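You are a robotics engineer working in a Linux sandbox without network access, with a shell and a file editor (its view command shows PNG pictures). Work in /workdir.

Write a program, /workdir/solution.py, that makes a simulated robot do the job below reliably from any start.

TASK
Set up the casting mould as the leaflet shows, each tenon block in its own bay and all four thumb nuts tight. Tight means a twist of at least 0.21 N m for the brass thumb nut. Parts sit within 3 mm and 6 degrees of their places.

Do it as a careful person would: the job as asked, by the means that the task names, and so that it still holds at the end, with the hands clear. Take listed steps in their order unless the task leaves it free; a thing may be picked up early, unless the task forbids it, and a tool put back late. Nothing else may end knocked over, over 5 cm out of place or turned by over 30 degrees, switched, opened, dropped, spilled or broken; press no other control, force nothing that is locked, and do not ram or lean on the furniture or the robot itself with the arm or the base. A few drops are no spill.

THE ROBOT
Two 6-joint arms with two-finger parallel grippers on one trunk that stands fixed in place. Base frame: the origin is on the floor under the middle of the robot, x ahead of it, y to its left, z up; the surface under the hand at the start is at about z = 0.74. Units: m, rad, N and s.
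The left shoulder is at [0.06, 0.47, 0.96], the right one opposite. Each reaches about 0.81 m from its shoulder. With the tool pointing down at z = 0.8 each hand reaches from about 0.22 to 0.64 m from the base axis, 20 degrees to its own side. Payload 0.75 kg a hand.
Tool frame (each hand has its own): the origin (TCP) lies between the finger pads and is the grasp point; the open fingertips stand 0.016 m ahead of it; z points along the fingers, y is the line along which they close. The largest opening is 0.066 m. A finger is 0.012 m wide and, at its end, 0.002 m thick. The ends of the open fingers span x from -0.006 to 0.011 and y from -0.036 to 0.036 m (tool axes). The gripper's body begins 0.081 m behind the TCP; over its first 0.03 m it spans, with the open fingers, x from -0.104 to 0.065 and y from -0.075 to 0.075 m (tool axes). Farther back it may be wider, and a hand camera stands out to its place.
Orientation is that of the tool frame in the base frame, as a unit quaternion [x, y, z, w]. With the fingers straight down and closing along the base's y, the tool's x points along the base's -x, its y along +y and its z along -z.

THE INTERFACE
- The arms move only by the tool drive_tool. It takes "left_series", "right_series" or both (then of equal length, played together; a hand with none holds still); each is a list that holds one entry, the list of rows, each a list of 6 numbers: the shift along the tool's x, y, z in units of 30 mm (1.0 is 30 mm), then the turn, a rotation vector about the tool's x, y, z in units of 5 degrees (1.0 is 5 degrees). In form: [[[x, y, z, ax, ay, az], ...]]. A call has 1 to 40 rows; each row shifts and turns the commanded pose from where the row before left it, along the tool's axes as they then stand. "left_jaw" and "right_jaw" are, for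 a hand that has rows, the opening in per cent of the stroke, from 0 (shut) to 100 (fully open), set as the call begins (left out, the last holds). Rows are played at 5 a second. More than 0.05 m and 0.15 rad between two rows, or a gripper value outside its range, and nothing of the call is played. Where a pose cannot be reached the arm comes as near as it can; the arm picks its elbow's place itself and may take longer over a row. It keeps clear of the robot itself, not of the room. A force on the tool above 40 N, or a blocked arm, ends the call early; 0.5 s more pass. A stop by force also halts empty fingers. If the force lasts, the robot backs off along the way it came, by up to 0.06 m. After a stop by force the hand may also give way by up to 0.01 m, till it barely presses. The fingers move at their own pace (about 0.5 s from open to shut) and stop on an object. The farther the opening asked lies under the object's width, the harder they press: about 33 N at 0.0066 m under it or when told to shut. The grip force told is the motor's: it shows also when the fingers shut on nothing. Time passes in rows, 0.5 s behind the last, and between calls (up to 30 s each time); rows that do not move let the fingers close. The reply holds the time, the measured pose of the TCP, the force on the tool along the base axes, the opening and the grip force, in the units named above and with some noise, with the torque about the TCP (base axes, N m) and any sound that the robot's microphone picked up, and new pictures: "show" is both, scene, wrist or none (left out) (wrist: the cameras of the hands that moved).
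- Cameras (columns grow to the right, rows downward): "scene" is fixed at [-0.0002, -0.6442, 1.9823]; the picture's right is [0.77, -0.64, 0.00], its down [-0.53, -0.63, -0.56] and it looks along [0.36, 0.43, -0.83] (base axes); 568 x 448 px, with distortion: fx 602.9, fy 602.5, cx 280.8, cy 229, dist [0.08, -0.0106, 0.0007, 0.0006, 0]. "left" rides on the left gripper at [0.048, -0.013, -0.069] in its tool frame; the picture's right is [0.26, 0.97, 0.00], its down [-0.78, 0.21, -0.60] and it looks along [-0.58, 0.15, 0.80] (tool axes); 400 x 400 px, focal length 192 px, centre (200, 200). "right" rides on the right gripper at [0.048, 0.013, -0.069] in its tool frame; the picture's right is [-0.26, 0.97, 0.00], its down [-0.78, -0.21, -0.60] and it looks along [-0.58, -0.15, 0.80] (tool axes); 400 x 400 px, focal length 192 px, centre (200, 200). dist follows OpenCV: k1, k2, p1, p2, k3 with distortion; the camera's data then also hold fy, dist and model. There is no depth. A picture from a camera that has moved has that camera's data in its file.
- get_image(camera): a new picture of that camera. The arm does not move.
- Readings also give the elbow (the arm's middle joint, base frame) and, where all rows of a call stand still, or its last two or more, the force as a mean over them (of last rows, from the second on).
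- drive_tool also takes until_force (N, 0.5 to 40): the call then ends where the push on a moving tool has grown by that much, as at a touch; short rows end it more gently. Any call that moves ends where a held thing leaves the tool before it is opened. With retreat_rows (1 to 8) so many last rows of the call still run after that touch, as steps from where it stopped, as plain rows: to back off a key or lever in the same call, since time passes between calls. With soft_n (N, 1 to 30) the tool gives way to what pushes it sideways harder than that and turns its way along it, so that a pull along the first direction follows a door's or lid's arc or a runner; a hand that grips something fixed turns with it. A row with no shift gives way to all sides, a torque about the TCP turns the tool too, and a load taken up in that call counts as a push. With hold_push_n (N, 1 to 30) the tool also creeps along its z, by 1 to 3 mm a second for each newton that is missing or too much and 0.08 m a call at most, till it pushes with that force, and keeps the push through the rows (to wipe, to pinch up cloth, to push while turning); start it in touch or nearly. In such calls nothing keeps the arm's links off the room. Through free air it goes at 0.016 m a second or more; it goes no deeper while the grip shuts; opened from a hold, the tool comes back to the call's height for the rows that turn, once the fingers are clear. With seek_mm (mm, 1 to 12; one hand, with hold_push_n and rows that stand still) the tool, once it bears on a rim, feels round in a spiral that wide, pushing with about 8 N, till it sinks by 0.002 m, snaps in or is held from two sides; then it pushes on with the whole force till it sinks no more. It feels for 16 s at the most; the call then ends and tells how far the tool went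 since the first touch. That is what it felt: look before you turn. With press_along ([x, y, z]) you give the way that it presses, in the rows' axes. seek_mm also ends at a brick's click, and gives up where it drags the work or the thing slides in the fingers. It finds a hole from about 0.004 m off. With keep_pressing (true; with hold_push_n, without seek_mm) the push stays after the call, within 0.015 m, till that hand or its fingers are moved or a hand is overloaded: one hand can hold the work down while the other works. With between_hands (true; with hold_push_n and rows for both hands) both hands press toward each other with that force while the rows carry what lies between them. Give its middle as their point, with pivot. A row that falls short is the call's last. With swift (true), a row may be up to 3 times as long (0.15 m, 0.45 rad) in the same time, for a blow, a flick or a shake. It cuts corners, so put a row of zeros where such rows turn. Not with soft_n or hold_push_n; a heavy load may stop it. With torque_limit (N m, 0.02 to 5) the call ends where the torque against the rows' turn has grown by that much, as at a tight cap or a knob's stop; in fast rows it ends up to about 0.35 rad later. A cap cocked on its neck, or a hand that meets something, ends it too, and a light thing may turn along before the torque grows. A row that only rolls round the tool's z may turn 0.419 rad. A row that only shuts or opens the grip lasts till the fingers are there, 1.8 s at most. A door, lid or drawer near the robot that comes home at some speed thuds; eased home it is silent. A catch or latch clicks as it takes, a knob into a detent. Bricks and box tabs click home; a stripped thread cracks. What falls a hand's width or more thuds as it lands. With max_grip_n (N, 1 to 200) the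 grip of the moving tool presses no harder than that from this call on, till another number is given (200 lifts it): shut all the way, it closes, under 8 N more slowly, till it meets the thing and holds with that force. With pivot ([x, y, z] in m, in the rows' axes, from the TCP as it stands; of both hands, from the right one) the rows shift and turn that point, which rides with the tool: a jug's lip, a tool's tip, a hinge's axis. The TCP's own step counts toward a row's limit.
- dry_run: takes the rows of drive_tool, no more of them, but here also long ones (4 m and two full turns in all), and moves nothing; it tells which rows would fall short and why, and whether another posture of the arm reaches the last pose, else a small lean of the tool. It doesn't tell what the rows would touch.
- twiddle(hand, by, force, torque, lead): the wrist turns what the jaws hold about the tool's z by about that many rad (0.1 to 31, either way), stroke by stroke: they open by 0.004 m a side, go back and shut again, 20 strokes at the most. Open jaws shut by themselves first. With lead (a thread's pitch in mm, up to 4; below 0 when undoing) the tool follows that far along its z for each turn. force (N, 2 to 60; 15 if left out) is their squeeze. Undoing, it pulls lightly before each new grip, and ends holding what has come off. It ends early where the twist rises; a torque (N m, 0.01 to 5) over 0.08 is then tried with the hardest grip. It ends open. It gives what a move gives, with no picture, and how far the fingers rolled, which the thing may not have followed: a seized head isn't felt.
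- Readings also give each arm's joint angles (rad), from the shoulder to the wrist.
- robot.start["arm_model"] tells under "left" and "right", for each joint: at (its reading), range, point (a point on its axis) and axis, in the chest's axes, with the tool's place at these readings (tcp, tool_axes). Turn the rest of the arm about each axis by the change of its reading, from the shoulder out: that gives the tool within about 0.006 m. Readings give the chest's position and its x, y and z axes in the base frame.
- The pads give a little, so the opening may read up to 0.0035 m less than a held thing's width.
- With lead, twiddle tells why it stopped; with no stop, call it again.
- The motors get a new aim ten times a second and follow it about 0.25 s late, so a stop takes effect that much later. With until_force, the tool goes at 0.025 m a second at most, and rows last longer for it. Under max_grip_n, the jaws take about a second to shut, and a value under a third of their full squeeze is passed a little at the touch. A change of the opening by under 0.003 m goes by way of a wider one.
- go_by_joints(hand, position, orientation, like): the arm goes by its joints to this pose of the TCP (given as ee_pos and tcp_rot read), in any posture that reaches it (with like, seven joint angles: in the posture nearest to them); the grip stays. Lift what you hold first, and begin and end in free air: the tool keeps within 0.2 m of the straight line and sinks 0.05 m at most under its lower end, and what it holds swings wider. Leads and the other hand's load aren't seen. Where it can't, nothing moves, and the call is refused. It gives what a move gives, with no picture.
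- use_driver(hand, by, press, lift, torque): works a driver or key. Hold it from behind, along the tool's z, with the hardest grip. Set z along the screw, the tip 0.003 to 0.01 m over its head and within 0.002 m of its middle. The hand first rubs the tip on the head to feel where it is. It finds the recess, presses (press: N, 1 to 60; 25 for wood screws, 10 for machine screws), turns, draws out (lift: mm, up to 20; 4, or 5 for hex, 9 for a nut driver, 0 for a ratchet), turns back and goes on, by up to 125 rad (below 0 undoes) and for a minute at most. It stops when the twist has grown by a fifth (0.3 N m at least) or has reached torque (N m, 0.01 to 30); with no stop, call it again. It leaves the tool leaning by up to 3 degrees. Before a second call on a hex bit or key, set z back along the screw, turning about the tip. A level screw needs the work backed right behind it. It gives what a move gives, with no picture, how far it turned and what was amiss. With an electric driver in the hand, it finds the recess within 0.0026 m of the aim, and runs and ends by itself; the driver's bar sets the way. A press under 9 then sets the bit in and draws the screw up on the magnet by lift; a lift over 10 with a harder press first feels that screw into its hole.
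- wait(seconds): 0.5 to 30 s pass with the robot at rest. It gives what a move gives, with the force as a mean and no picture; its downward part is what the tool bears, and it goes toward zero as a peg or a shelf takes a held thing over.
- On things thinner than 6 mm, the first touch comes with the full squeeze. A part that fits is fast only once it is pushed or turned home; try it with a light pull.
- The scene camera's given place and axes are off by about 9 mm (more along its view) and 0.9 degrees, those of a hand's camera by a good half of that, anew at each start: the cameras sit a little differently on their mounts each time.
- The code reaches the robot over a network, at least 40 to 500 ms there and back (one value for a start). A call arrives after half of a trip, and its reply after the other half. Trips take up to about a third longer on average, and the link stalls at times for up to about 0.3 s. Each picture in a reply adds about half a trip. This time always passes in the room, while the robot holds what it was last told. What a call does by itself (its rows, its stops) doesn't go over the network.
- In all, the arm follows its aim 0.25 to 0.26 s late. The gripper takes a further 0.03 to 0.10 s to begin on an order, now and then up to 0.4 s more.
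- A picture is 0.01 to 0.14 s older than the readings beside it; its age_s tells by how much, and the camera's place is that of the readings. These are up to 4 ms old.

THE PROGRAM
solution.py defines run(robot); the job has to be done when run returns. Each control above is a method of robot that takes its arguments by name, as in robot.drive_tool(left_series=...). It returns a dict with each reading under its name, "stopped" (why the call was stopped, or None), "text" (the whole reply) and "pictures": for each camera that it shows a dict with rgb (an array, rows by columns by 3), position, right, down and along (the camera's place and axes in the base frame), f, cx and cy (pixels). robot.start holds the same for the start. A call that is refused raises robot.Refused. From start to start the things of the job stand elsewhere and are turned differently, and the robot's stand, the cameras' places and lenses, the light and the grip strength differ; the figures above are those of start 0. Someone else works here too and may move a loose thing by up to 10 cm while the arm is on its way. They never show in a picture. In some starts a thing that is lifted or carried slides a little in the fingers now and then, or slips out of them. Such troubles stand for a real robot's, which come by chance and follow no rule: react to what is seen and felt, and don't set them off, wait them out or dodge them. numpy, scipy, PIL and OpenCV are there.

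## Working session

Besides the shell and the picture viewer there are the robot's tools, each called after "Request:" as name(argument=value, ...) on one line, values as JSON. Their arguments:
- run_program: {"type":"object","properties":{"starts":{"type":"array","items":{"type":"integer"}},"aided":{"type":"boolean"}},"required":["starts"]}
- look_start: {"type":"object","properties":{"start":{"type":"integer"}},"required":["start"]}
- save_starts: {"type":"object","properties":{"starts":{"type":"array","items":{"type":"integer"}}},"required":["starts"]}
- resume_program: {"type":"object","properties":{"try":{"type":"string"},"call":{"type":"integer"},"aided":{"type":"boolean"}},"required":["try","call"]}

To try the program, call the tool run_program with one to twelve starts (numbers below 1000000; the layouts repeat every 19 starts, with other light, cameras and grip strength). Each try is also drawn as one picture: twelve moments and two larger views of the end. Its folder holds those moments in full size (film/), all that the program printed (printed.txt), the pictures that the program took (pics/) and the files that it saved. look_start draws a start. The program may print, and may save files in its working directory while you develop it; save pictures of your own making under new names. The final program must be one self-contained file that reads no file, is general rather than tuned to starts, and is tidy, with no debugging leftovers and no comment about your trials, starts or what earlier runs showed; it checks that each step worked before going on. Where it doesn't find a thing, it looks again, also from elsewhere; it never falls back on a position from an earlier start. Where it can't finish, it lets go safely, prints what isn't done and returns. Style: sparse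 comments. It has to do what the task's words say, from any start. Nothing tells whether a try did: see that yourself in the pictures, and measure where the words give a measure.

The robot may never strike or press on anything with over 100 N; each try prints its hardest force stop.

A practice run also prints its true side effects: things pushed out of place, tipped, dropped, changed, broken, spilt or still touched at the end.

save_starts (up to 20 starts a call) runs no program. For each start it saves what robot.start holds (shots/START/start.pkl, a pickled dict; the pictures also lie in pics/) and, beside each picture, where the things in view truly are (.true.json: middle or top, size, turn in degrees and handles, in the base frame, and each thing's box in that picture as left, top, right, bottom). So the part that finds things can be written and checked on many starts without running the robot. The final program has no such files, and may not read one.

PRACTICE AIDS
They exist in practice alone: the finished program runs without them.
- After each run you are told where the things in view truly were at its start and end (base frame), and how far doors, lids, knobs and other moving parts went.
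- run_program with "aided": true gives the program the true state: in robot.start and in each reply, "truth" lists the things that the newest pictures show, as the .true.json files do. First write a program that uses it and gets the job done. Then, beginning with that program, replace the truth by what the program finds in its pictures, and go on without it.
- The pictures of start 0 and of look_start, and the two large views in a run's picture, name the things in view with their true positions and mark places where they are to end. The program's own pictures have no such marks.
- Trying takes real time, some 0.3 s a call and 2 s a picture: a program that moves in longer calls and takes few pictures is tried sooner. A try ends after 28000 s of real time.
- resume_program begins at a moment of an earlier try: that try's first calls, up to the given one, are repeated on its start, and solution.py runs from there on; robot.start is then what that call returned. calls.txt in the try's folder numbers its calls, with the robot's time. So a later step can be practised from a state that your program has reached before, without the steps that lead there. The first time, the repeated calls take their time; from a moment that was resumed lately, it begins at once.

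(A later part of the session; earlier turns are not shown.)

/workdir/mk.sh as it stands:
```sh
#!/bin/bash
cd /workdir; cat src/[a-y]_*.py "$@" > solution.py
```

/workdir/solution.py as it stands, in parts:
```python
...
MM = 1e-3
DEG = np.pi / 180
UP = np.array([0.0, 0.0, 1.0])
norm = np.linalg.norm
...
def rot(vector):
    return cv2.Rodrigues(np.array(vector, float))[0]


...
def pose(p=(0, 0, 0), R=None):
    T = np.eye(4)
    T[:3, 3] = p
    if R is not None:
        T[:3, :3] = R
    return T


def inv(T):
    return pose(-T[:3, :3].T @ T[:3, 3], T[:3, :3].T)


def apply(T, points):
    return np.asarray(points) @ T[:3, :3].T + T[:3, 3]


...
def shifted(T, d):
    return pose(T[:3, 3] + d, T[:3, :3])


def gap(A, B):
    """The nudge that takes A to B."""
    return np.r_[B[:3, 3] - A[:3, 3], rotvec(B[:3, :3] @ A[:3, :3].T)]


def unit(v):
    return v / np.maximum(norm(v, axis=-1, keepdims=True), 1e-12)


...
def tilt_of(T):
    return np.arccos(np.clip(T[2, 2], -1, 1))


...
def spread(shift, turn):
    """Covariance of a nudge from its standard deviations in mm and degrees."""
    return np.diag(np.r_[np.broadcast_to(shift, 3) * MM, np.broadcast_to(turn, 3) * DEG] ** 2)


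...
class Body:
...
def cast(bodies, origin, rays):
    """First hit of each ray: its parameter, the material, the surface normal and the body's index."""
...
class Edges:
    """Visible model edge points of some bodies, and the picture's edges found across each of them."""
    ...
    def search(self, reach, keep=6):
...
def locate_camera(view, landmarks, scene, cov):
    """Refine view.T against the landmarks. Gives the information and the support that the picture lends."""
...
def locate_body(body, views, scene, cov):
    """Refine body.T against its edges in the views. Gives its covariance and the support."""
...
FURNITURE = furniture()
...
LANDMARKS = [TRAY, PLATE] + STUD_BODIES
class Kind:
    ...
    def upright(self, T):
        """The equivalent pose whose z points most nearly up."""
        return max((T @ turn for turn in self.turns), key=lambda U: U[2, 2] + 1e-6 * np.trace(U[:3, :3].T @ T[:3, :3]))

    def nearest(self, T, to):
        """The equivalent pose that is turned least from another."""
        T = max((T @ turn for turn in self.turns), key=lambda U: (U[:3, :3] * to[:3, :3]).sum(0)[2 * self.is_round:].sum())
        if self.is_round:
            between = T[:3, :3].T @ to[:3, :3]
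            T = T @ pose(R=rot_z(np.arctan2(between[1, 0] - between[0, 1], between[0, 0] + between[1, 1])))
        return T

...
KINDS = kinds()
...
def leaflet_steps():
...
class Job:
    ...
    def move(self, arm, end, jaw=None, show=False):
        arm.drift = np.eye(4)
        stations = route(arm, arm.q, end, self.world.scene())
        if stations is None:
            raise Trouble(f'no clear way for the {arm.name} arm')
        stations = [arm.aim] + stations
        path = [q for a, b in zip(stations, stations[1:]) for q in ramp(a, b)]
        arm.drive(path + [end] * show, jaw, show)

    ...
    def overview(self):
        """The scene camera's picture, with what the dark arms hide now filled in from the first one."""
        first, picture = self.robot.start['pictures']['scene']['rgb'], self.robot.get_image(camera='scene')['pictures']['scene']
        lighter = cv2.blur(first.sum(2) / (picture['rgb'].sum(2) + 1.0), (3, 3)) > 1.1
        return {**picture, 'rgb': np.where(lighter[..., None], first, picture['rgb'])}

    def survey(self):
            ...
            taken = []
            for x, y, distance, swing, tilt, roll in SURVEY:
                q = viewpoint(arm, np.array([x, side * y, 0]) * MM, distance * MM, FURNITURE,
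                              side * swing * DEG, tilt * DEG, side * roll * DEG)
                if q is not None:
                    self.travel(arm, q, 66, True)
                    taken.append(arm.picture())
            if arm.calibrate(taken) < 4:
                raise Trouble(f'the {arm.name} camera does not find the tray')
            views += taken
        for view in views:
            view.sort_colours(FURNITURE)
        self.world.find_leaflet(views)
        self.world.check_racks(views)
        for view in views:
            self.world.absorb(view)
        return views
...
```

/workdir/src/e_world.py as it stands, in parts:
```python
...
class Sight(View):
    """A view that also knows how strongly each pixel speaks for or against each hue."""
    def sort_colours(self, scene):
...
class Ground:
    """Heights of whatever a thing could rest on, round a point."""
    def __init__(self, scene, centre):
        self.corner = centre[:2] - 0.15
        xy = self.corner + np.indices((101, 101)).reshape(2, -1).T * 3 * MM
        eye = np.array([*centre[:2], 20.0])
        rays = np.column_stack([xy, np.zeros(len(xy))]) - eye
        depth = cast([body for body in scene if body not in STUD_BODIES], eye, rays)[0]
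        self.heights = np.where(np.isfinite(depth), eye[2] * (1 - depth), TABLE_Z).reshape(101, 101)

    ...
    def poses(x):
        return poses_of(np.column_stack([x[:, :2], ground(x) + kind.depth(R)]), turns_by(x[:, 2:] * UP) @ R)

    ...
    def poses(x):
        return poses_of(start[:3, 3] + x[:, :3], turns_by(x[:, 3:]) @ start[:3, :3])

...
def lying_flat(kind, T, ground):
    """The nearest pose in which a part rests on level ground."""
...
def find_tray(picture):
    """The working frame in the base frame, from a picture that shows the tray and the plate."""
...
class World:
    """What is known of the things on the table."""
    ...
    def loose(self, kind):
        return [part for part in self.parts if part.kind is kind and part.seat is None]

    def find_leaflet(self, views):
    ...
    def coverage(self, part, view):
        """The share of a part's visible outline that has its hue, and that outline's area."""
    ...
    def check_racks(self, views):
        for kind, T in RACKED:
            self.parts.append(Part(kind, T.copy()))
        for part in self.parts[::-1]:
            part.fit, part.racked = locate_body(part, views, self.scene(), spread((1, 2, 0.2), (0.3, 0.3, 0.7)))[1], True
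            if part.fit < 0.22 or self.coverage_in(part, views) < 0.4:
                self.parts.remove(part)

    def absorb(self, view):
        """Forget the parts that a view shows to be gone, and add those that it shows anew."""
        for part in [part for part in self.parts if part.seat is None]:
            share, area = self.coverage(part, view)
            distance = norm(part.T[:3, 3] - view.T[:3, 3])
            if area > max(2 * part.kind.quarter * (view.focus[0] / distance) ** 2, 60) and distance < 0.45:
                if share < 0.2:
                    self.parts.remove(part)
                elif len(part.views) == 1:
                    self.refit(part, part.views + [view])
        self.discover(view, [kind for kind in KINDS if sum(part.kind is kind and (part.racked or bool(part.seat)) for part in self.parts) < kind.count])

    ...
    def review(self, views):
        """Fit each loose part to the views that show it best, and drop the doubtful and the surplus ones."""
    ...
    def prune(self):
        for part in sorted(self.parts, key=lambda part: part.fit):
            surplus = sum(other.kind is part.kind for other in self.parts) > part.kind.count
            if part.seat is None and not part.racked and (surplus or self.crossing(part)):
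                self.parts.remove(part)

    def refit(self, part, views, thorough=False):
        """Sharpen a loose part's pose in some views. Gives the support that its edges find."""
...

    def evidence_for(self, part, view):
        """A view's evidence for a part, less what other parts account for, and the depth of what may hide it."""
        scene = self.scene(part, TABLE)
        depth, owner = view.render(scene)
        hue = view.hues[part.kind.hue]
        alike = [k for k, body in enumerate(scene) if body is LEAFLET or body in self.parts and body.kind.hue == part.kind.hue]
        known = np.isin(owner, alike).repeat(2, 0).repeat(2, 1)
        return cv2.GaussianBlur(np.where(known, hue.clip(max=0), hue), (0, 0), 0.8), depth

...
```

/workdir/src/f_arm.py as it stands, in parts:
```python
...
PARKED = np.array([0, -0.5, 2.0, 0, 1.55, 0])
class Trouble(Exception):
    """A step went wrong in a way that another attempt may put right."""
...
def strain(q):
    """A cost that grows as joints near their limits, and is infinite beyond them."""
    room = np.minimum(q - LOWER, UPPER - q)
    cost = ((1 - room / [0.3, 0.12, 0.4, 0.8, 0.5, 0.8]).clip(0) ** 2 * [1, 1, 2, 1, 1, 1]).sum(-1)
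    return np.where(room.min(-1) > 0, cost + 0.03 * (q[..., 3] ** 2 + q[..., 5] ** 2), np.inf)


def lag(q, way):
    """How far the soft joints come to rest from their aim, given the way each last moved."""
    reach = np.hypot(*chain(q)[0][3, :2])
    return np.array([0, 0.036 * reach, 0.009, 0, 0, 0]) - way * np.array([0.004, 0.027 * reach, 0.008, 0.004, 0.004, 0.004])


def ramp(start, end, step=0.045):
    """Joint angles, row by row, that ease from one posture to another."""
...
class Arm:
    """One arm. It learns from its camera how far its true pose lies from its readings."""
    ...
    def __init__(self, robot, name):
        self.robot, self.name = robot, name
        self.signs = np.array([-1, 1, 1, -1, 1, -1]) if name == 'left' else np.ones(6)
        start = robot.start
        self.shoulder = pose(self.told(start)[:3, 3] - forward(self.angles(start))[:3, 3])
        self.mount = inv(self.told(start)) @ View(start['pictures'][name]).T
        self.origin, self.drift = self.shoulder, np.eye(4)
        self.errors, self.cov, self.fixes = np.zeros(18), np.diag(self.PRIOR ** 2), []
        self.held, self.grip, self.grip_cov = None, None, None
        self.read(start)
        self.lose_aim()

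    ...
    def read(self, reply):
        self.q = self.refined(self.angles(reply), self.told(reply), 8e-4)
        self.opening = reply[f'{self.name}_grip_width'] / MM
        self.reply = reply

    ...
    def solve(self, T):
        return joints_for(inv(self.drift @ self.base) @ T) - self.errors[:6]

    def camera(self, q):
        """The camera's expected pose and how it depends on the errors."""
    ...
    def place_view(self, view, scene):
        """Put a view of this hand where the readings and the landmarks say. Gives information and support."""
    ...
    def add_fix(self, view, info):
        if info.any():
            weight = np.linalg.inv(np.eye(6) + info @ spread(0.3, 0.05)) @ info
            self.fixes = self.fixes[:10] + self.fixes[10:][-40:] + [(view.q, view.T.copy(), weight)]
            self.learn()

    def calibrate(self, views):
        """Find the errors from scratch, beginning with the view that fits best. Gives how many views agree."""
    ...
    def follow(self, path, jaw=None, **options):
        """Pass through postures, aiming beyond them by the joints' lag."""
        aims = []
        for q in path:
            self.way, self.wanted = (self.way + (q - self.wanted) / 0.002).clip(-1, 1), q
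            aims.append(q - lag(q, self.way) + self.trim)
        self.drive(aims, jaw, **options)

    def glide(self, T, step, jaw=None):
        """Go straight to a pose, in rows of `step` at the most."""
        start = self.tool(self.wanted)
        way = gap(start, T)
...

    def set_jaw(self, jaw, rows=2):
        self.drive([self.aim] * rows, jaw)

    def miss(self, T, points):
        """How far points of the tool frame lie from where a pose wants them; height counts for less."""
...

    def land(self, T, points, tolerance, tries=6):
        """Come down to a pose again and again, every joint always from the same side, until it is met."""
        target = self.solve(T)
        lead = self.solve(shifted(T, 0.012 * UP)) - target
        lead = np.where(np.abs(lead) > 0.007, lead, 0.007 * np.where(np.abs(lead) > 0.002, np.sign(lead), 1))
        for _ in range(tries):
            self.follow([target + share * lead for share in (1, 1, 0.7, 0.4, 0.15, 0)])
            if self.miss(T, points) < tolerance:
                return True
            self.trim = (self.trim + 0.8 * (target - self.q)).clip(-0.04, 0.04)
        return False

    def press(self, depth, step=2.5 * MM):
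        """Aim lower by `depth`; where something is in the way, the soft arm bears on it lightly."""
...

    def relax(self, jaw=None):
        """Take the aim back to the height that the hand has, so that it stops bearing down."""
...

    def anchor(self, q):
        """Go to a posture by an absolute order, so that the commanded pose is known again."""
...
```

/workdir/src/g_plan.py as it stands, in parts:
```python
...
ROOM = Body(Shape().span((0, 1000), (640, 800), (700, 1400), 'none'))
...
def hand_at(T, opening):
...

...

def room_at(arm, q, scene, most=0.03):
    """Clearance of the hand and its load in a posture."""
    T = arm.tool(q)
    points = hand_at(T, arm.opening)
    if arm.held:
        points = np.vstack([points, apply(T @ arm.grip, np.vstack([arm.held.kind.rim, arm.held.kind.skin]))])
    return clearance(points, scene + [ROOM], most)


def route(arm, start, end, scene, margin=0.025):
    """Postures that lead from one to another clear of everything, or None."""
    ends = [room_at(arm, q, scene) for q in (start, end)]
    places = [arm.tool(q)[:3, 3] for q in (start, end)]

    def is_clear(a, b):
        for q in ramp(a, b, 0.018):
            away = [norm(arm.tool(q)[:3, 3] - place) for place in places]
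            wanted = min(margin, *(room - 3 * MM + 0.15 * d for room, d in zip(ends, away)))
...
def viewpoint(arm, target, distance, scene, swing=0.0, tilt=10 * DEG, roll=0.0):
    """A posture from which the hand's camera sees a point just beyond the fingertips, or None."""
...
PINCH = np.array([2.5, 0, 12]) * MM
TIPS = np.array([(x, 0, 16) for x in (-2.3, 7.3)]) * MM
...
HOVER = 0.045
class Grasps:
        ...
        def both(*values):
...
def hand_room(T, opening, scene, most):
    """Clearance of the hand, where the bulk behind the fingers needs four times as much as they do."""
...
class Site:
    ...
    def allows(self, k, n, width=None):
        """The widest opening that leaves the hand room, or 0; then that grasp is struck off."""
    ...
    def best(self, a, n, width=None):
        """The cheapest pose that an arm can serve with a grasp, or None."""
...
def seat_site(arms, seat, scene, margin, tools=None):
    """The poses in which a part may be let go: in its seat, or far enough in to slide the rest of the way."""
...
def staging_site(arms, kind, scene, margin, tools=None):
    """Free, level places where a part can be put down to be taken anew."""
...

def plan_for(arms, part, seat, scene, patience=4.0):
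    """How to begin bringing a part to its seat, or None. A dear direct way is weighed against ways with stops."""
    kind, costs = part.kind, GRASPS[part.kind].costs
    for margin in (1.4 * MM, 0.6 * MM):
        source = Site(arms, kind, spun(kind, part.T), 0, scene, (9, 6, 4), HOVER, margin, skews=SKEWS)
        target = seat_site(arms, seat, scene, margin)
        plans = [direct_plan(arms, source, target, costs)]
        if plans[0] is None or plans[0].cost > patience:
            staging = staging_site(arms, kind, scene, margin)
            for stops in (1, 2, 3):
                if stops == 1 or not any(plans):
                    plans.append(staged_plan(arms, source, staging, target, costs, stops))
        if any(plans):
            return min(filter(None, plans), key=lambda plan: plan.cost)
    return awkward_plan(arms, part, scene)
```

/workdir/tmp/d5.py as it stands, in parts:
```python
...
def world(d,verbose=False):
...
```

```bash
cd /workdir && export OPENBLAS_NUM_THREADS=1 && python3 - <<'E'
s=open('src/e_world.py').read()
s=s.replace("cast([body for body in scene if body not in STUD_BODIES], eye, rays)","cast([body for body in scene if body not in STUD_BODIES + [CLIPS]], eye, rays)")
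s=s.replace('''    def evidence_for(self''','''    def confirm(self, part, view):
        """Refit a loose part with a close view. Gives whether it is still about there."""
        share, area = self.coverage(part, view)
        if area < 150:
            return True
        if share > 0.65:
            if part.racked:
                locate_body(part, [view], self.scene(), spread((1, 1, 0.2), (0.3, 0.3, 0.7)))
            else:
                self.refit(part, [view] + part.views[:2])
            if self.support(part, view) > 0.3 and self.coverage(part, view)[0] > 0.7:
                return True
        if share > 0.2 and self.refit(part, [view], thorough=True) > 0.2 and self.coverage(part, view)[0] > 0.6:
            return True
        self.parts.remove(part)
        return False

    def support(self, body, view):
        """How well a body's edges lie on those of a picture, from 0 to 1."""
        edges = Edges(view, [body], self.scene(body) + [body] + view.hand, 3.0).search(3)
        fit = (edges.score * np.exp(-0.5 * (edges.offset / 0.8) ** 2)).max(1, initial=0)
        return float(np.average(fit, weights=edges.weight)) if len(fit) else 0.0

    def evidence_for(self''')
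s=s.replace('''    def absorb(self, view):
        """Forget the parts that a view shows to be gone, and add those that it shows anew."""
        for part in [part for part in self.parts if part.seat is None]:''','''    def absorb(self, view, *spared):
        """Forget the parts that a view shows to be gone, and add those that it shows anew."""
        for part in [part for part in self.parts if part.seat is None and part not in spared]:''')
open('src/e_world.py','w').write(s)

s=open('src/g_plan.py').read()
s=s.replace('''def room_at(arm, q, scene, most=0.03):''','''def room_at(arm, q, opening, scene, most=0.03):''').replace("points = hand_at(T, arm.opening)","points = hand_at(T, opening)")
s=s.replace("def route(arm, start, end, scene, margin=0.025):","def route(arm, start, end, opening, scene, margin=0.025):").replace("room_at(arm, q, scene","room_at(arm, q, opening, scene")
open('src/g_plan.py','w').write(s)
s=open('src/f_arm.py').read()
s=s.replace("self.held, self.grip, self.grip_cov = None, None, None","self.held = self.grip = self.first_grip = self.grip_cov = self.width = None")
s=s.replace('''    def land(self, T, points, tolerance, tries=6):''','''    def land(self, T, points, tolerance, tries=6, jaw=None):''').replace("(1, 1, 0.7, 0.4, 0.15, 0)])","(1, 1, 0.7, 0.4, 0.15, 0)], jaw)")
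open('src/f_arm.py','w').write(s)
E
cat > src/h_job.py <<'E'

# ---------------------------------------------------------------- the job

# Targets of the first looks, for the left hand: x, y and distance in mm; swing, tilt and roll in degrees.
SURVEY = [(-180, 300, 300, 0, 0, 0), (0, 400, 300, 0, 10, -30), (200, 320, 300, 0, 20, 0), (20, 200, 270, -30, 10, 20),
          (40, 20, 270, 10, 35, 0), (0, 20, 300, -30, 20, -35), (-30, 30, 260, 30, 10, 40), (-170, 20, 300, 20, 0, 0),
          (-190, 170, 300, 0, 0, 0)]


def about_pinch(cov, grip):
    """Covariance of a held part's nudge, given that of one about the point where it is pinched."""
    J = np.eye(6)
    J[:3, 3:] = np.cross(np.eye(3), grip[:3, 3] - PINCH).T
    return J @ cov @ J.T


def squared_up(kind, grip):
    """Where a part lies in the hand once the closing fingers have centred and aligned it."""
    across = grip[1, :3]
    normal = unit(across * [1, 1, 0]) if kind.is_round else np.sign(across) * (np.abs(across) == np.abs(across).max())
    axis = np.cross(grip[:3, :3] @ normal, [0, 1, 0])
    grip = pose(PINCH, rot(unit(axis) * np.arcsin(min(norm(axis), 1)))) @ pose(-PINCH) @ grip
    grip[1, 3] = 0
    return grip


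class Job:
    def __init__(self, robot):
        self.robot, self.world, self.steps = robot, World(), leaflet_steps()
        self.arms = [Arm(robot, name) for name in ('left', 'right')]

    # ------------------------------------------------ moving and looking

    def travel(self, arm, end, jaw=None):
        for other in self.arms:
            if other is not arm and not np.allclose(other.wanted, PARKED):
                self.move(other, PARKED)
        self.move(arm, end, jaw)

    def move(self, arm, end, jaw=None):
        if arm.adrift:
            arm.anchor(arm.q - lag(arm.q, -1))
        stations = route(arm, arm.q, end, max(arm.opening, jaw or 0), self.world.scene())
        if stations is None:
            raise Trouble(f'no clear way for the {arm.name} arm')
        stations = [arm.wanted] + stations
        arm.drift, arm.trim = np.eye(4), np.zeros(6)
        arm.follow([q for a, b in zip(stations, stations[1:]) for q in ramp(a, b)] + [end], jaw)

    def look(self, arm):
        """Take a picture with a hand's camera, and learn from it where the hand and its load are."""
        view, scene = arm.picture(), self.world.scene()
        arm.add_fix(view, arm.place_view(view, scene)[0])
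        arm.drift = view.T @ inv(arm.camera(view.q)[0])
        view.sort_colours(scene)
        if arm.held:
            self.check_hold(arm, view)
        return view

    def check_hold(self, arm, view):
        part, tool, found = arm.held, view.hand[0].T, []
        view.hand, turn = view.hand[:1], np.kron(np.eye(2), tool[:3, :3])
        if arm.opening < arm.width - 5:
            raise Trouble(f'the {part.kind.name} has slipped out of the fingers')
        slid = about_pinch(spread((4, 0.7, 4), (0.7, 6, 0.7)), arm.grip)
        for grip, cov in ((arm.first_grip, arm.grip_cov), (arm.grip, slid)):
            part.T = tool @ grip
            fit = locate_body(part, [view], self.world.scene() + [part], turn @ cov @ turn.T)[1]
            found.append((fit, inv(tool) @ part.kind.nearest(part.T, tool @ grip)))
        (fit, arm.grip), (other_fit, other) = found
        if other_fit > fit + 0.06:
            fit, arm.grip, arm.first_grip = other_fit, other, other
            arm.grip_cov = about_pinch(spread((1.5, 0.7, 1.5), (0.7, 2, 0.7)), other)
        part.T, part.fit = tool @ arm.grip, fit
        view.hand.append(Body(part.shape, part.T))

    def overview(self):
        """The scene camera's picture, with what the dark arms hide now filled in from the first one."""
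        first, picture = self.robot.start['pictures']['scene']['rgb'], self.robot.get_image(camera='scene')['pictures']['scene']
        lighter = cv2.blur(first.sum(2) / (picture['rgb'].sum(2) + 1.0), (3, 3)) > 1.1
        return {**picture, 'rgb': np.where(lighter[..., None], first, picture['rgb'])}

    def survey(self):
        for arm in self.arms:
            arm.anchor(PARKED)
            arm.wanted = PARKED
        tries = [(*find_tray(picture), picture) for picture in (self.overview(), self.robot.start['pictures']['scene'])]
        frame, _, picture = tries[0] if tries[0][1] > 0.8 * tries[1][1] else tries[1]
        above, ROOM.T = Sight(picture), inv(frame)
        above.T = inv(frame) @ above.T
        locate_camera(above, LANDMARKS, FURNITURE, spread(10, 0.9))
        above.sort_colours(FURNITURE)
        self.world.find_leaflet([above])
        views = []
        for arm, side in zip(self.arms, (1, -1)):
            arm.origin = inv(frame) @ arm.shoulder
            taken = []
            for x, y, distance, swing, tilt, roll in SURVEY:
                q = viewpoint(arm, np.array([x, side * y, 0]) * MM, distance * MM, FURNITURE,
                              side * swing * DEG, tilt * DEG, side * roll * DEG)
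                if q is not None:
                    self.travel(arm, q, 66)
                    taken.append(arm.picture())
            if arm.calibrate(taken) < 4:
                raise Trouble(f'the {arm.name} camera does not find the tray')
            views += taken
        for view in views:
            view.sort_colours(FURNITURE)
        self.world.find_leaflet(views + [above])
        self.world.check_racks(views + [above])
        for view in views:
            self.world.absorb(view)
        self.world.review(views)
        return views

    # ------------------------------------------------ taking and putting down

    def choose(self, seat):
        """The loose part that is easiest to bring to a seat, and the plan for it."""
        parts = sorted(self.world.loose(seat.kind), key=lambda part: norm(part.T[:3, 3] - seat.T[:3, 3]))
        for quick in (True, False):
            plans = [(plan_for(self.arms, part, seat, self.world.scene(part), quick), part) for part in parts]
            plans = [(plan, part) for plan, part in plans if plan and (plan.cost < 4 or not quick)]
            if plans:
                return min(plans, key=lambda entry: entry[0].cost)
        raise Trouble(f'no {seat.kind.name} is found within reach')

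    def approach(self, seat):
        """Hover over a part for a seat, once a close look agrees with the plan. Gives both."""
        for _ in range(5):
            plan, part = self.choose(seat)
            expected = part.T
            self.travel(plan.arm, plan.arm.solve(shifted(plan.tool, HOVER * UP)), 66)
            view = self.look(plan.arm)
            there = self.world.confirm(part, view)
            self.world.absorb(view, part)
            self.world.prune()
            if there and part in self.world.parts:
                part.T = part.kind.nearest(part.T, expected)
                plan.tool, change = part.T @ inv(expected) @ plan.tool, gap(expected, part.T)
                fits = hand_room(plan.tool, plan.opening, self.world.scene(), MM) > (-2 * MM if plan.cost > 10 else 0.2 * MM)
                if fits and norm(change[:3]) < 0.015 and norm(change[3:]) < 0.2 and np.isfinite(strain(plan.arm.solve(plan.tool))):
                    return plan, part
                part.T = part.kind.upright(part.T)
        raise Trouble(f'the {seat.kind.name} is not where it seemed to be')

    def take(self, plan, part):
        arm, kind = plan.arm, part.kind
        top = part.T[2, 3] + kind.depth(-part.T[:3, :3])
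        over = shifted(plan.tool, (top + 5 * MM - apply(plan.tool, TIPS)[:, 2].min()) * UP)
        arm.land(over, TIPS, 1.2 * MM, 4, plan.opening)
        arm.glide(plan.tool, 4 * MM)
        high = apply(arm.tool(), PINCH)[2] - apply(plan.tool, PINCH)[2]
        if high > 0.7 * MM:
            arm.press(min(high, 4 * MM))
        if arm.miss(plan.tool, TIPS) > 3 * MM or apply(arm.tool(), PINCH)[2] - apply(plan.tool, PINCH)[2] > 2.5 * MM:
            raise Trouble(f'the fingers did not get down round the {kind.name}')
        tool = arm.tool()
        arm.set_jaw(0, 3)
        if not plan.width - 4.5 < arm.opening < plan.opening - 4:
            arm.set_jaw(plan.opening)
            raise Trouble(f'the fingers did not close on the {kind.name}')
        self.world.parts.remove(part)
        arm.held, arm.width = part, plan.width
        arm.grip = arm.first_grip = squared_up(kind, inv(tool) @ part.T)
        askew, turn = norm(gap(arm.grip, inv(tool) @ part.T)[3:]) / DEG, np.kron(np.eye(2), tool[:3, :3].T)
        doubt = spread((0.8, 0.8, 0.4), 0.4) + spread(0.15 * askew, 0.5 * askew)
        arm.grip_cov = about_pinch(turn @ doubt @ turn.T + spread((0, 0, 0), (0, 0.6, 0)), arm.grip)
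        arm.glide(shifted(arm.tool(arm.wanted), HOVER * UP), 9 * MM)
        self.look(arm)

    def let_go(self, arm, opening, rise=HOVER):
        """Open the fingers and lift them clear. Gives the part, which is in the world again."""
        part = arm.held
        part.T, part.views, part.racked = arm.tool() @ arm.grip, [], False
        arm.relax()
        arm.set_jaw(opening)
        arm.held = None
        self.world.parts.append(part)
        arm.glide(shifted(arm.tool(arm.wanted), rise * UP), 7 * MM)
        return part

    def put_down(self, arm, stop):
        """Set the held part on a free spot, as near as may be to the pose `stop`."""
        kind = arm.held.kind
        site = staging_site([arm], kind, self.world.scene(), 0.6 * MM, inv(arm.grip)[None])
        if stop is not None:
            site.cost[0, :, 0] += [norm(gap(stop, T) * np.repeat([60, 8], 3)) for T in site.poses]
        k = site.best(0, 0, arm.width) if len(site.poses) else None
        if k is None:
            raise Trouble(f'no place to put the {kind.name} down')
        self.travel(arm, arm.solve(shifted(site.tool(k, 0), 0.025 * UP)))
        self.look(arm)
        tool = site.poses[k] @ inv(arm.grip)
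        arm.land(shifted(tool, 6 * MM * UP), TIPS, 2 * MM, 2)
        arm.press(0.009)
        part = self.let_go(arm, site.allows(k, 0))
        part.T = kind.upright(lying_flat(kind, part.T, Ground(self.world.scene(part), part.T[:3, 3])))

    # ------------------------------------------------ fitting

    def align(self, arm, goal, tolerance):
        """Bring the held part to a pose in free air, by sight."""
        ends = arm.held.kind.half * [(-1, 0, -1), (1, 0, -1)]
        for _ in range(3):
            arm.land(goal @ inv(arm.grip), apply(arm.grip, ends), tolerance)
            self.look(arm)
            if arm.miss(goal @ inv(arm.grip), apply(arm.grip, ends)) < 1.4 * tolerance:
                break

    def height_over(self, arm, seat):
        """How far the held part's higher end is above its seat."""
        ends = apply(arm.tool() @ arm.grip, seat.kind.half * [(-1, 0, 0), (1, 0, 0)])
        return ends[:, 2].max() - seat.T[2, 3]

    def wiggle(self, arm, radius):
        """Feel round in a growing spiral while bearing down."""
        T, share = arm.tool(arm.wanted), np.linspace(0, 1, 22)[1:]
        spiral = radius * (0.3 + 0.7 * share[:, None]) * np.column_stack([np.cos(17 * share), np.sin(17 * share), 0 * share])
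        arm.follow([arm.solve(shifted(T, d)) for d in spiral] + [arm.solve(T)] * 2)

    def insert(self, arm, seat):
        kind = seat.kind
        for attempt in range(5):
            site = seat_site([arm], seat, self.world.scene(), 0.4 * MM, inv(arm.grip)[None])
            k = site.best(0, 0, arm.width)
            if k is None:
                raise Trouble(f'the {kind.name} cannot be put in as it is held')
            goal = site.poses[k]
            up, drop = kind.upright(goal)[:3, 2], goal[2, 3] - seat.T[2, 3]
            depth = seat.entry - drop
            if attempt == 0:
                self.travel(arm, arm.solve(shifted(goal, (depth + 0.022) * up) @ inv(arm.grip)))
                self.look(arm)
            self.align(arm, shifted(goal, (depth + 4 * MM) * up), 0.45 * MM)
            first = min(depth, 8 * MM)
            arm.glide(shifted(arm.tool(arm.wanted), -(first + 8 * MM) * up), 2.5 * MM)
            for radius in (1.5 * MM, 2.5 * MM, None):
                entered = self.height_over(arm, seat) < seat.entry - 0.55 * first
                if entered or radius is None:
                    break
                self.wiggle(arm, radius)
            if entered:
                self.look(arm)
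                entered = self.height_over(arm, seat) < seat.entry - 0.5 * first
            if entered:
                if depth > first:
                    arm.glide(shifted(arm.tool(arm.wanted), -(depth - first) * up), 4 * MM)
                part = self.let_go(arm, site.allows(k, 0), HOVER + depth / 2)
                part.T, part.seat, seat.part = seat.T.copy(), seat, part
                return self.look(arm)
            arm.glide(shifted(goal, (depth + 0.012) * up) @ inv(arm.grip), 5 * MM)
            self.look(arm)
        raise Trouble(f'the {kind.name} does not go in')

    def fill(self, seat):
        while seat.part is None:
            plan, part = self.approach(seat)
            self.take(plan, part)
            if plan.direct:
                self.insert(plan.arm, seat)
            else:
                self.put_down(plan.arm, plan.stop)
E
python3 - <<'E'
s=open('/workdir/src/g_plan.py').read()
s=s.replace("def plan_for(arms, part, seat, scene, patience=4.0):","def plan_for(arms, part, seat, scene, quick=False):")
s=s.replace("        if plans[0] is None or plans[0].cost > patience:\n","        if quick:\n            return plans[0]\n        if plans[0] is None or plans[0].cost > 4:\n")
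open('/workdir/src/g_plan.py','w').write(s)
E
cat > tmp/z_log.py <<'E'

import pickle, time as _t, traceback, functools
np.set_printoptions(suppress=True,linewidth=200,precision=2)
class Tap:
    """dev only: logs every call"""
    def __init__(s,r): s.r=r;s.start=r.start;s.Refused=r.Refused;s.log=[];s.tag='';s.time=0
    def __getattr__(s,n):
        def f(**k):
            o=getattr(s.r,n)(**k);s.time=o.get('time') or s.time
            c=dict(o)
            if o.get('pictures'): c['pictures']={m:{**{a:b for a,b in p.items() if a!='rgb'},'png':cv2.imencode('.png',p['rgb'])[1]} for m,p in o['pictures'].items()}
            s.log.append((n,k,c,s.tag,[(a.aim.copy(),a.errors.copy()) for a in s.__dict__.get('arms',[])]));return o
        return f
    def save(s,**extra): pickle.dump(dict(log=s.log,start=s.start,**extra),open('log.pkl','wb'))
def pack(v): return dict(png=cv2.imencode('.png',v.rgb.astype(np.uint8))[1],T=v.T,focus=v.focus,centre=v.centre,dist=v.dist,q=getattr(v,'q',None),opening=getattr(v,'opening',None),hand=[h.T for h in v.hand])
TR=[];LOOKS=[];G={}
def note(*a): TR.append('%d t%.0f '%(len(G['R'].log),G['R'].time)+' '.join(str(x) for x in a))
def mm(x,n=1): return (np.asarray(x)*1e3).round(n).tolist()
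def gp(A,B): g=gap(A,B);return '%s%s'%(mm(g[:3]),(g[3:]/DEG).round(1).tolist())
def hook(cls,name,before=None,after=None):
    f=getattr(cls,name)
    def g(s,*a,**k):
        if before: before(s,*a,**k)
        r=f(s,*a,**k)
        if after: after(s,r,*a,**k)
        return r
    setattr(cls,name,g)
def _look(job,v,arm):
    h=arm.held;LOOKS.append(dict(call=len(G['R'].log),view=pack(v),arm=arm.name,leaflet=LEAFLET.T,parts=[(KINDS.index(p.kind),p.T,p.seat is not None) for p in job.world.parts],held=h and (KINDS.index(h.kind),h.T),tool=arm.tool()))
    T=arm.tool();note(' look#%d'%(len(LOOKS)-1),'cam%.2f'%G.get('cam',0),'drift',mm(T[:3,3]-(inv(arm.drift)@T)[:3,3]),*(('held%.2f'%h.fit,gp(G.get('grip',arm.grip),arm.grip),'at',mm(h.T[:3,3]),'w%.1f'%arm.opening) if h else ()))
    G['grip']=arm.grip
hook(Job,'look',lambda j,a:G.update(grip=a.grip),_look)
hook(Arm,'place_view',after=lambda s,r,*a:G.update(cam=r[1]))
hook(Arm,'miss',after=lambda s,r,*a:G.setdefault('m',[]).append(round(r*1e3,1)))
hook(Arm,'land',lambda s,*a,**k:G.update(m=[]),lambda s,r,*a,**k:note(' land',G['m']))
hook(Job,'height_over',after=lambda s,r,arm,seat:note(' height %.1f/%.0f'%(r*1e3,seat.entry*1e3),'xy',mm(((arm.tool()@arm.grip)[:3,3]-seat.T[:3,3])[:2])))
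hook(Job,'wiggle',lambda s,*a:note(' wiggle'))
def _choose(j,r,seat):
    p,part=r;note('plan',seat.kind.name,mm(part.T[:3,3],0),'tilt%.0f'%(tilt_of(part.T)/DEG),p.arm.name,'c%.1f'%p.cost,'lean%.0f'%np.degrees(np.arccos(-p.tool[2,2])),mm(apply(inv(part.T)@p.tool,PINCH),0),'direct' if p.direct else 'stop')
hook(Job,'choose',after=_choose)
hook(World,'confirm',lambda s,p,v:G.update(T=p.T),lambda s,r,p,v:note(' confirm',r,'fit%.2f'%p.fit,gp(G['T'],p.kind.nearest(p.T,G['T']))))
hook(Job,'take',after=lambda s,r,plan,part:note(' taken',gp(inv(plan.tool)@G['pT'],plan.arm.grip)),before=lambda s,plan,part:G.update(pT=part.T))
hook(Job,'insert',lambda s,arm,seat:note('insert',seat))
hook(Job,'put_down',lambda s,*a:note('put down'))
_T0=Trouble.__init__
def _tr(s,*a): _T0(s,*a);note('TROUBLE',*a)
Trouble.__init__=_tr
def session(robot,body):
    R=Tap(robot);G['R']=R;job=Job(R);R.arms=job.arms;t=_t.process_time()
    try: body(job)
    except Exception as e: note(traceback.format_exc()[-900:]);print('EXC',repr(e))
    print('seated',sum(s.part is not None for st in job.steps for s in st),'troubles',sum('TROUBLE' in l for l in TR),'cpu %.0f'%(_t.process_time()-t))
    R.save(looks=LOOKS,views=[pack(v) for v in G.get('V',[])]);open('trace.txt','w').write('\n'.join(TR)+'\n')
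hook(Job,'survey',after=lambda j,V:(G.update(V=V),note('survey',[len(a.fixes) for a in j.arms],[len(j.world.loose(k)) for k in KINDS])))
E
cat > tmp/t2.py <<'E'
def body(job):
    job.survey()
    for step in job.steps[:5]:
        for seat in step: job.fill(seat)
def run(robot): session(robot,body)
E
cat > tmp/fake.py <<'E'
# smoke test without the simulator: replays a survey, then pretends that the arm follows and shows blank pictures
from rp import *
E
./mk.sh tmp/z_log.py tmp/t2.py; python3 -m pyflakes solution.py 2>&1 | head; python3 -c "import solution"
```

```text
python3.13: No module named pyflakes
```

Request:
run_program(starts=[1,3])

```text
start 1: the program ran to its end; ended at 84 s after 51 calls; force stops 0; side effects: none; picture: runs/012_start1/film.png
truly, at the start (base frame, m): red tenon block middle [0.307, -0.15, 0.756], turned -5.0 degrees; green tenon block middle [0.391, -0.24, 0.768], turned 58.0 degrees; blue tenon block middle [0.521, -0.268, 0.768], turned -22.0 degrees; yellow end wall middle [0.581, 0.277, 0.775], turned -90.0 degrees; yellow end wall middle [0.628, 0.277, 0.775], turned -90.0 degrees; white bay wall middle [0.397, 0.277, 0.773], turned -90.0 degrees; white bay wall middle [0.442, 0.277, 0.773], turned -90.0 degrees; white bay wall middle [0.487, 0.277, 0.773], turned -90.0 degrees; white bay wall middle [0.532, 0.277, 0.773], turned -90.0 degrees; aluminium clamp bar middle [0.51, -0.127, 0.768], turned -90.0 degrees; aluminium clamp bar middle [0.51, -0.183, 0.768], turned -90.0 degrees; thick red washer middle [0.409, -0.327, 0.756], turned -58.0 degrees; thick red washer middle [0.497, -0.409, 0.744], turned 18.0 degrees; thick red washer middle [0.466, -0.333, 0.756], turned 65.0 degrees; thick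 red washer middle [0.425, -0.438, 0.744], turned -112.0 degrees; brass thumb nut middle [0.343, -0.377, 0.748], turned -104.0 degrees
truly, at the end (base frame, m): red tenon block middle [0.307, -0.15, 0.756], turned -5.0 degrees; green tenon block middle [0.391, -0.24, 0.768], turned 58.0 degrees; blue tenon block middle [0.426, -0.153, 0.782], turned 0.0 degrees; yellow end wall middle [0.581, 0.277, 0.775], turned -90.0 degrees; yellow end wall middle [0.628, 0.277, 0.775], turned -90.0 degrees; white bay wall middle [0.397, 0.277, 0.773], turned -90.0 degrees; white bay wall middle [0.442, 0.277, 0.773], turned -90.0 degrees; white bay wall middle [0.487, 0.277, 0.773], turned -90.0 degrees; white bay wall middle [0.532, 0.277, 0.773], turned -90.0 degrees; aluminium clamp bar middle [0.51, -0.127, 0.768], turned -90.0 degrees; aluminium clamp bar middle [0.51, -0.183, 0.768], turned -90.0 degrees; thick red washer middle [0.409, -0.327, 0.756], turned -58.0 degrees; thick red washer middle [0.497, -0.409, 0.744], turned 18.0 degrees; thick red washer middle [0.466, -0.333, 0.756], turned 65.0 degrees; thick red washer middle [0.425, -0.438, 0.744], turned -112.0 degrees; brass thumb nut middle [0.343, -0.377, 0.748], turned -104.0 degrees
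EXC Trouble('the right arm stopped: stopped in row 13 (right hand): the held thing left the tool; the commanded pose is now the measured one')
seated 0 troubles 1 cpu 14

start 3: the program ran to its end; ended at 981 s after 593 calls; force stops 0; side effects: mould wall is still touched; picture: runs/012_start3/film.png
truly, at the start (base frame, m): red tenon block middle [0.497, -0.4, 0.756], turned 165.0 degrees; green tenon block middle [0.31, -0.202, 0.756], turned -18.0 degrees; blue tenon block middle [0.349, -0.338, 0.762], turned 165.0 degrees; yellow end wall middle [0.581, 0.277, 0.775], turned -90.0 degrees; yellow end wall middle [0.628, 0.277, 0.775], turned -90.0 degrees; white bay wall middle [0.397, 0.277, 0.773], turned -90.0 degrees; white bay wall middle [0.442, 0.277, 0.773], turned -90.0 degrees; white bay wall middle [0.487, 0.277, 0.773], turned -90.0 degrees; white bay wall middle [0.532, 0.277, 0.773], turned -90.0 degrees; aluminium clamp bar middle [0.51, -0.127, 0.768], turned -90.0 degrees; aluminium clamp bar middle [0.51, -0.183, 0.768], turned -90.0 degrees; thick red washer middle [0.363, -0.153, 0.751], turned 21.0 degrees; thick red washer middle [0.412, -0.356, 0.756], turned -108.0 degrees; thick red washer middle [0.49, -0.325, 0.756], turned -70.0 degrees; thick red washer middle [0.337, -0.277, 0.744], turned -117.0 degrees; brass thumb nut middle [0.338, -0.055, 0.748], turned 172.0 degrees
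truly, at the end (base frame, m): red tenon block middle [0.451, 0.069, 0.787], turned 92.0 degrees; green tenon block middle [0.498, 0.068, 0.785], turned -91.0 degrees; blue tenon block middle [0.543, 0.068, 0.787], turned -90.0 degrees; yellow end wall middle [0.496, -0.062, 0.792], turned 179.0 degrees; yellow end wall middle [0.498, 0.106, 0.793], turned -1.0 degrees; white bay wall middle [0.519, 0.029, 0.816], turned 89.0 degrees; white bay wall middle [0.566, 0.02, 0.795], turned 89.0 degrees; white bay wall middle [0.471, 0.02, 0.844], turned -91.0 degrees; aluminium clamp bar middle [0.51, -0.127, 0.768], turned -90.0 degrees; aluminium clamp bar middle [0.51, -0.183, 0.768], turned -90.0 degrees; thick red washer middle [0.362, -0.153, 0.751], turned 21.0 degrees; thick red washer middle [0.412, -0.356, 0.756], turned -108.0 degrees; thick red washer middle [0.49, -0.325, 0.756], turned -70.0 degrees; thick red washer middle [0.337, -0.277, 0.744], turned -117.0 degrees; brass thumb nut middle [0.338, -0.055, 0.748], turned 172.0 degrees; brass thumb nut middle [0.59, -0.386, 0.748], turned 9.0 degrees
EXC Trouble('the bay wall does not go in')
seated 7 troubles 1 cpu 53
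```

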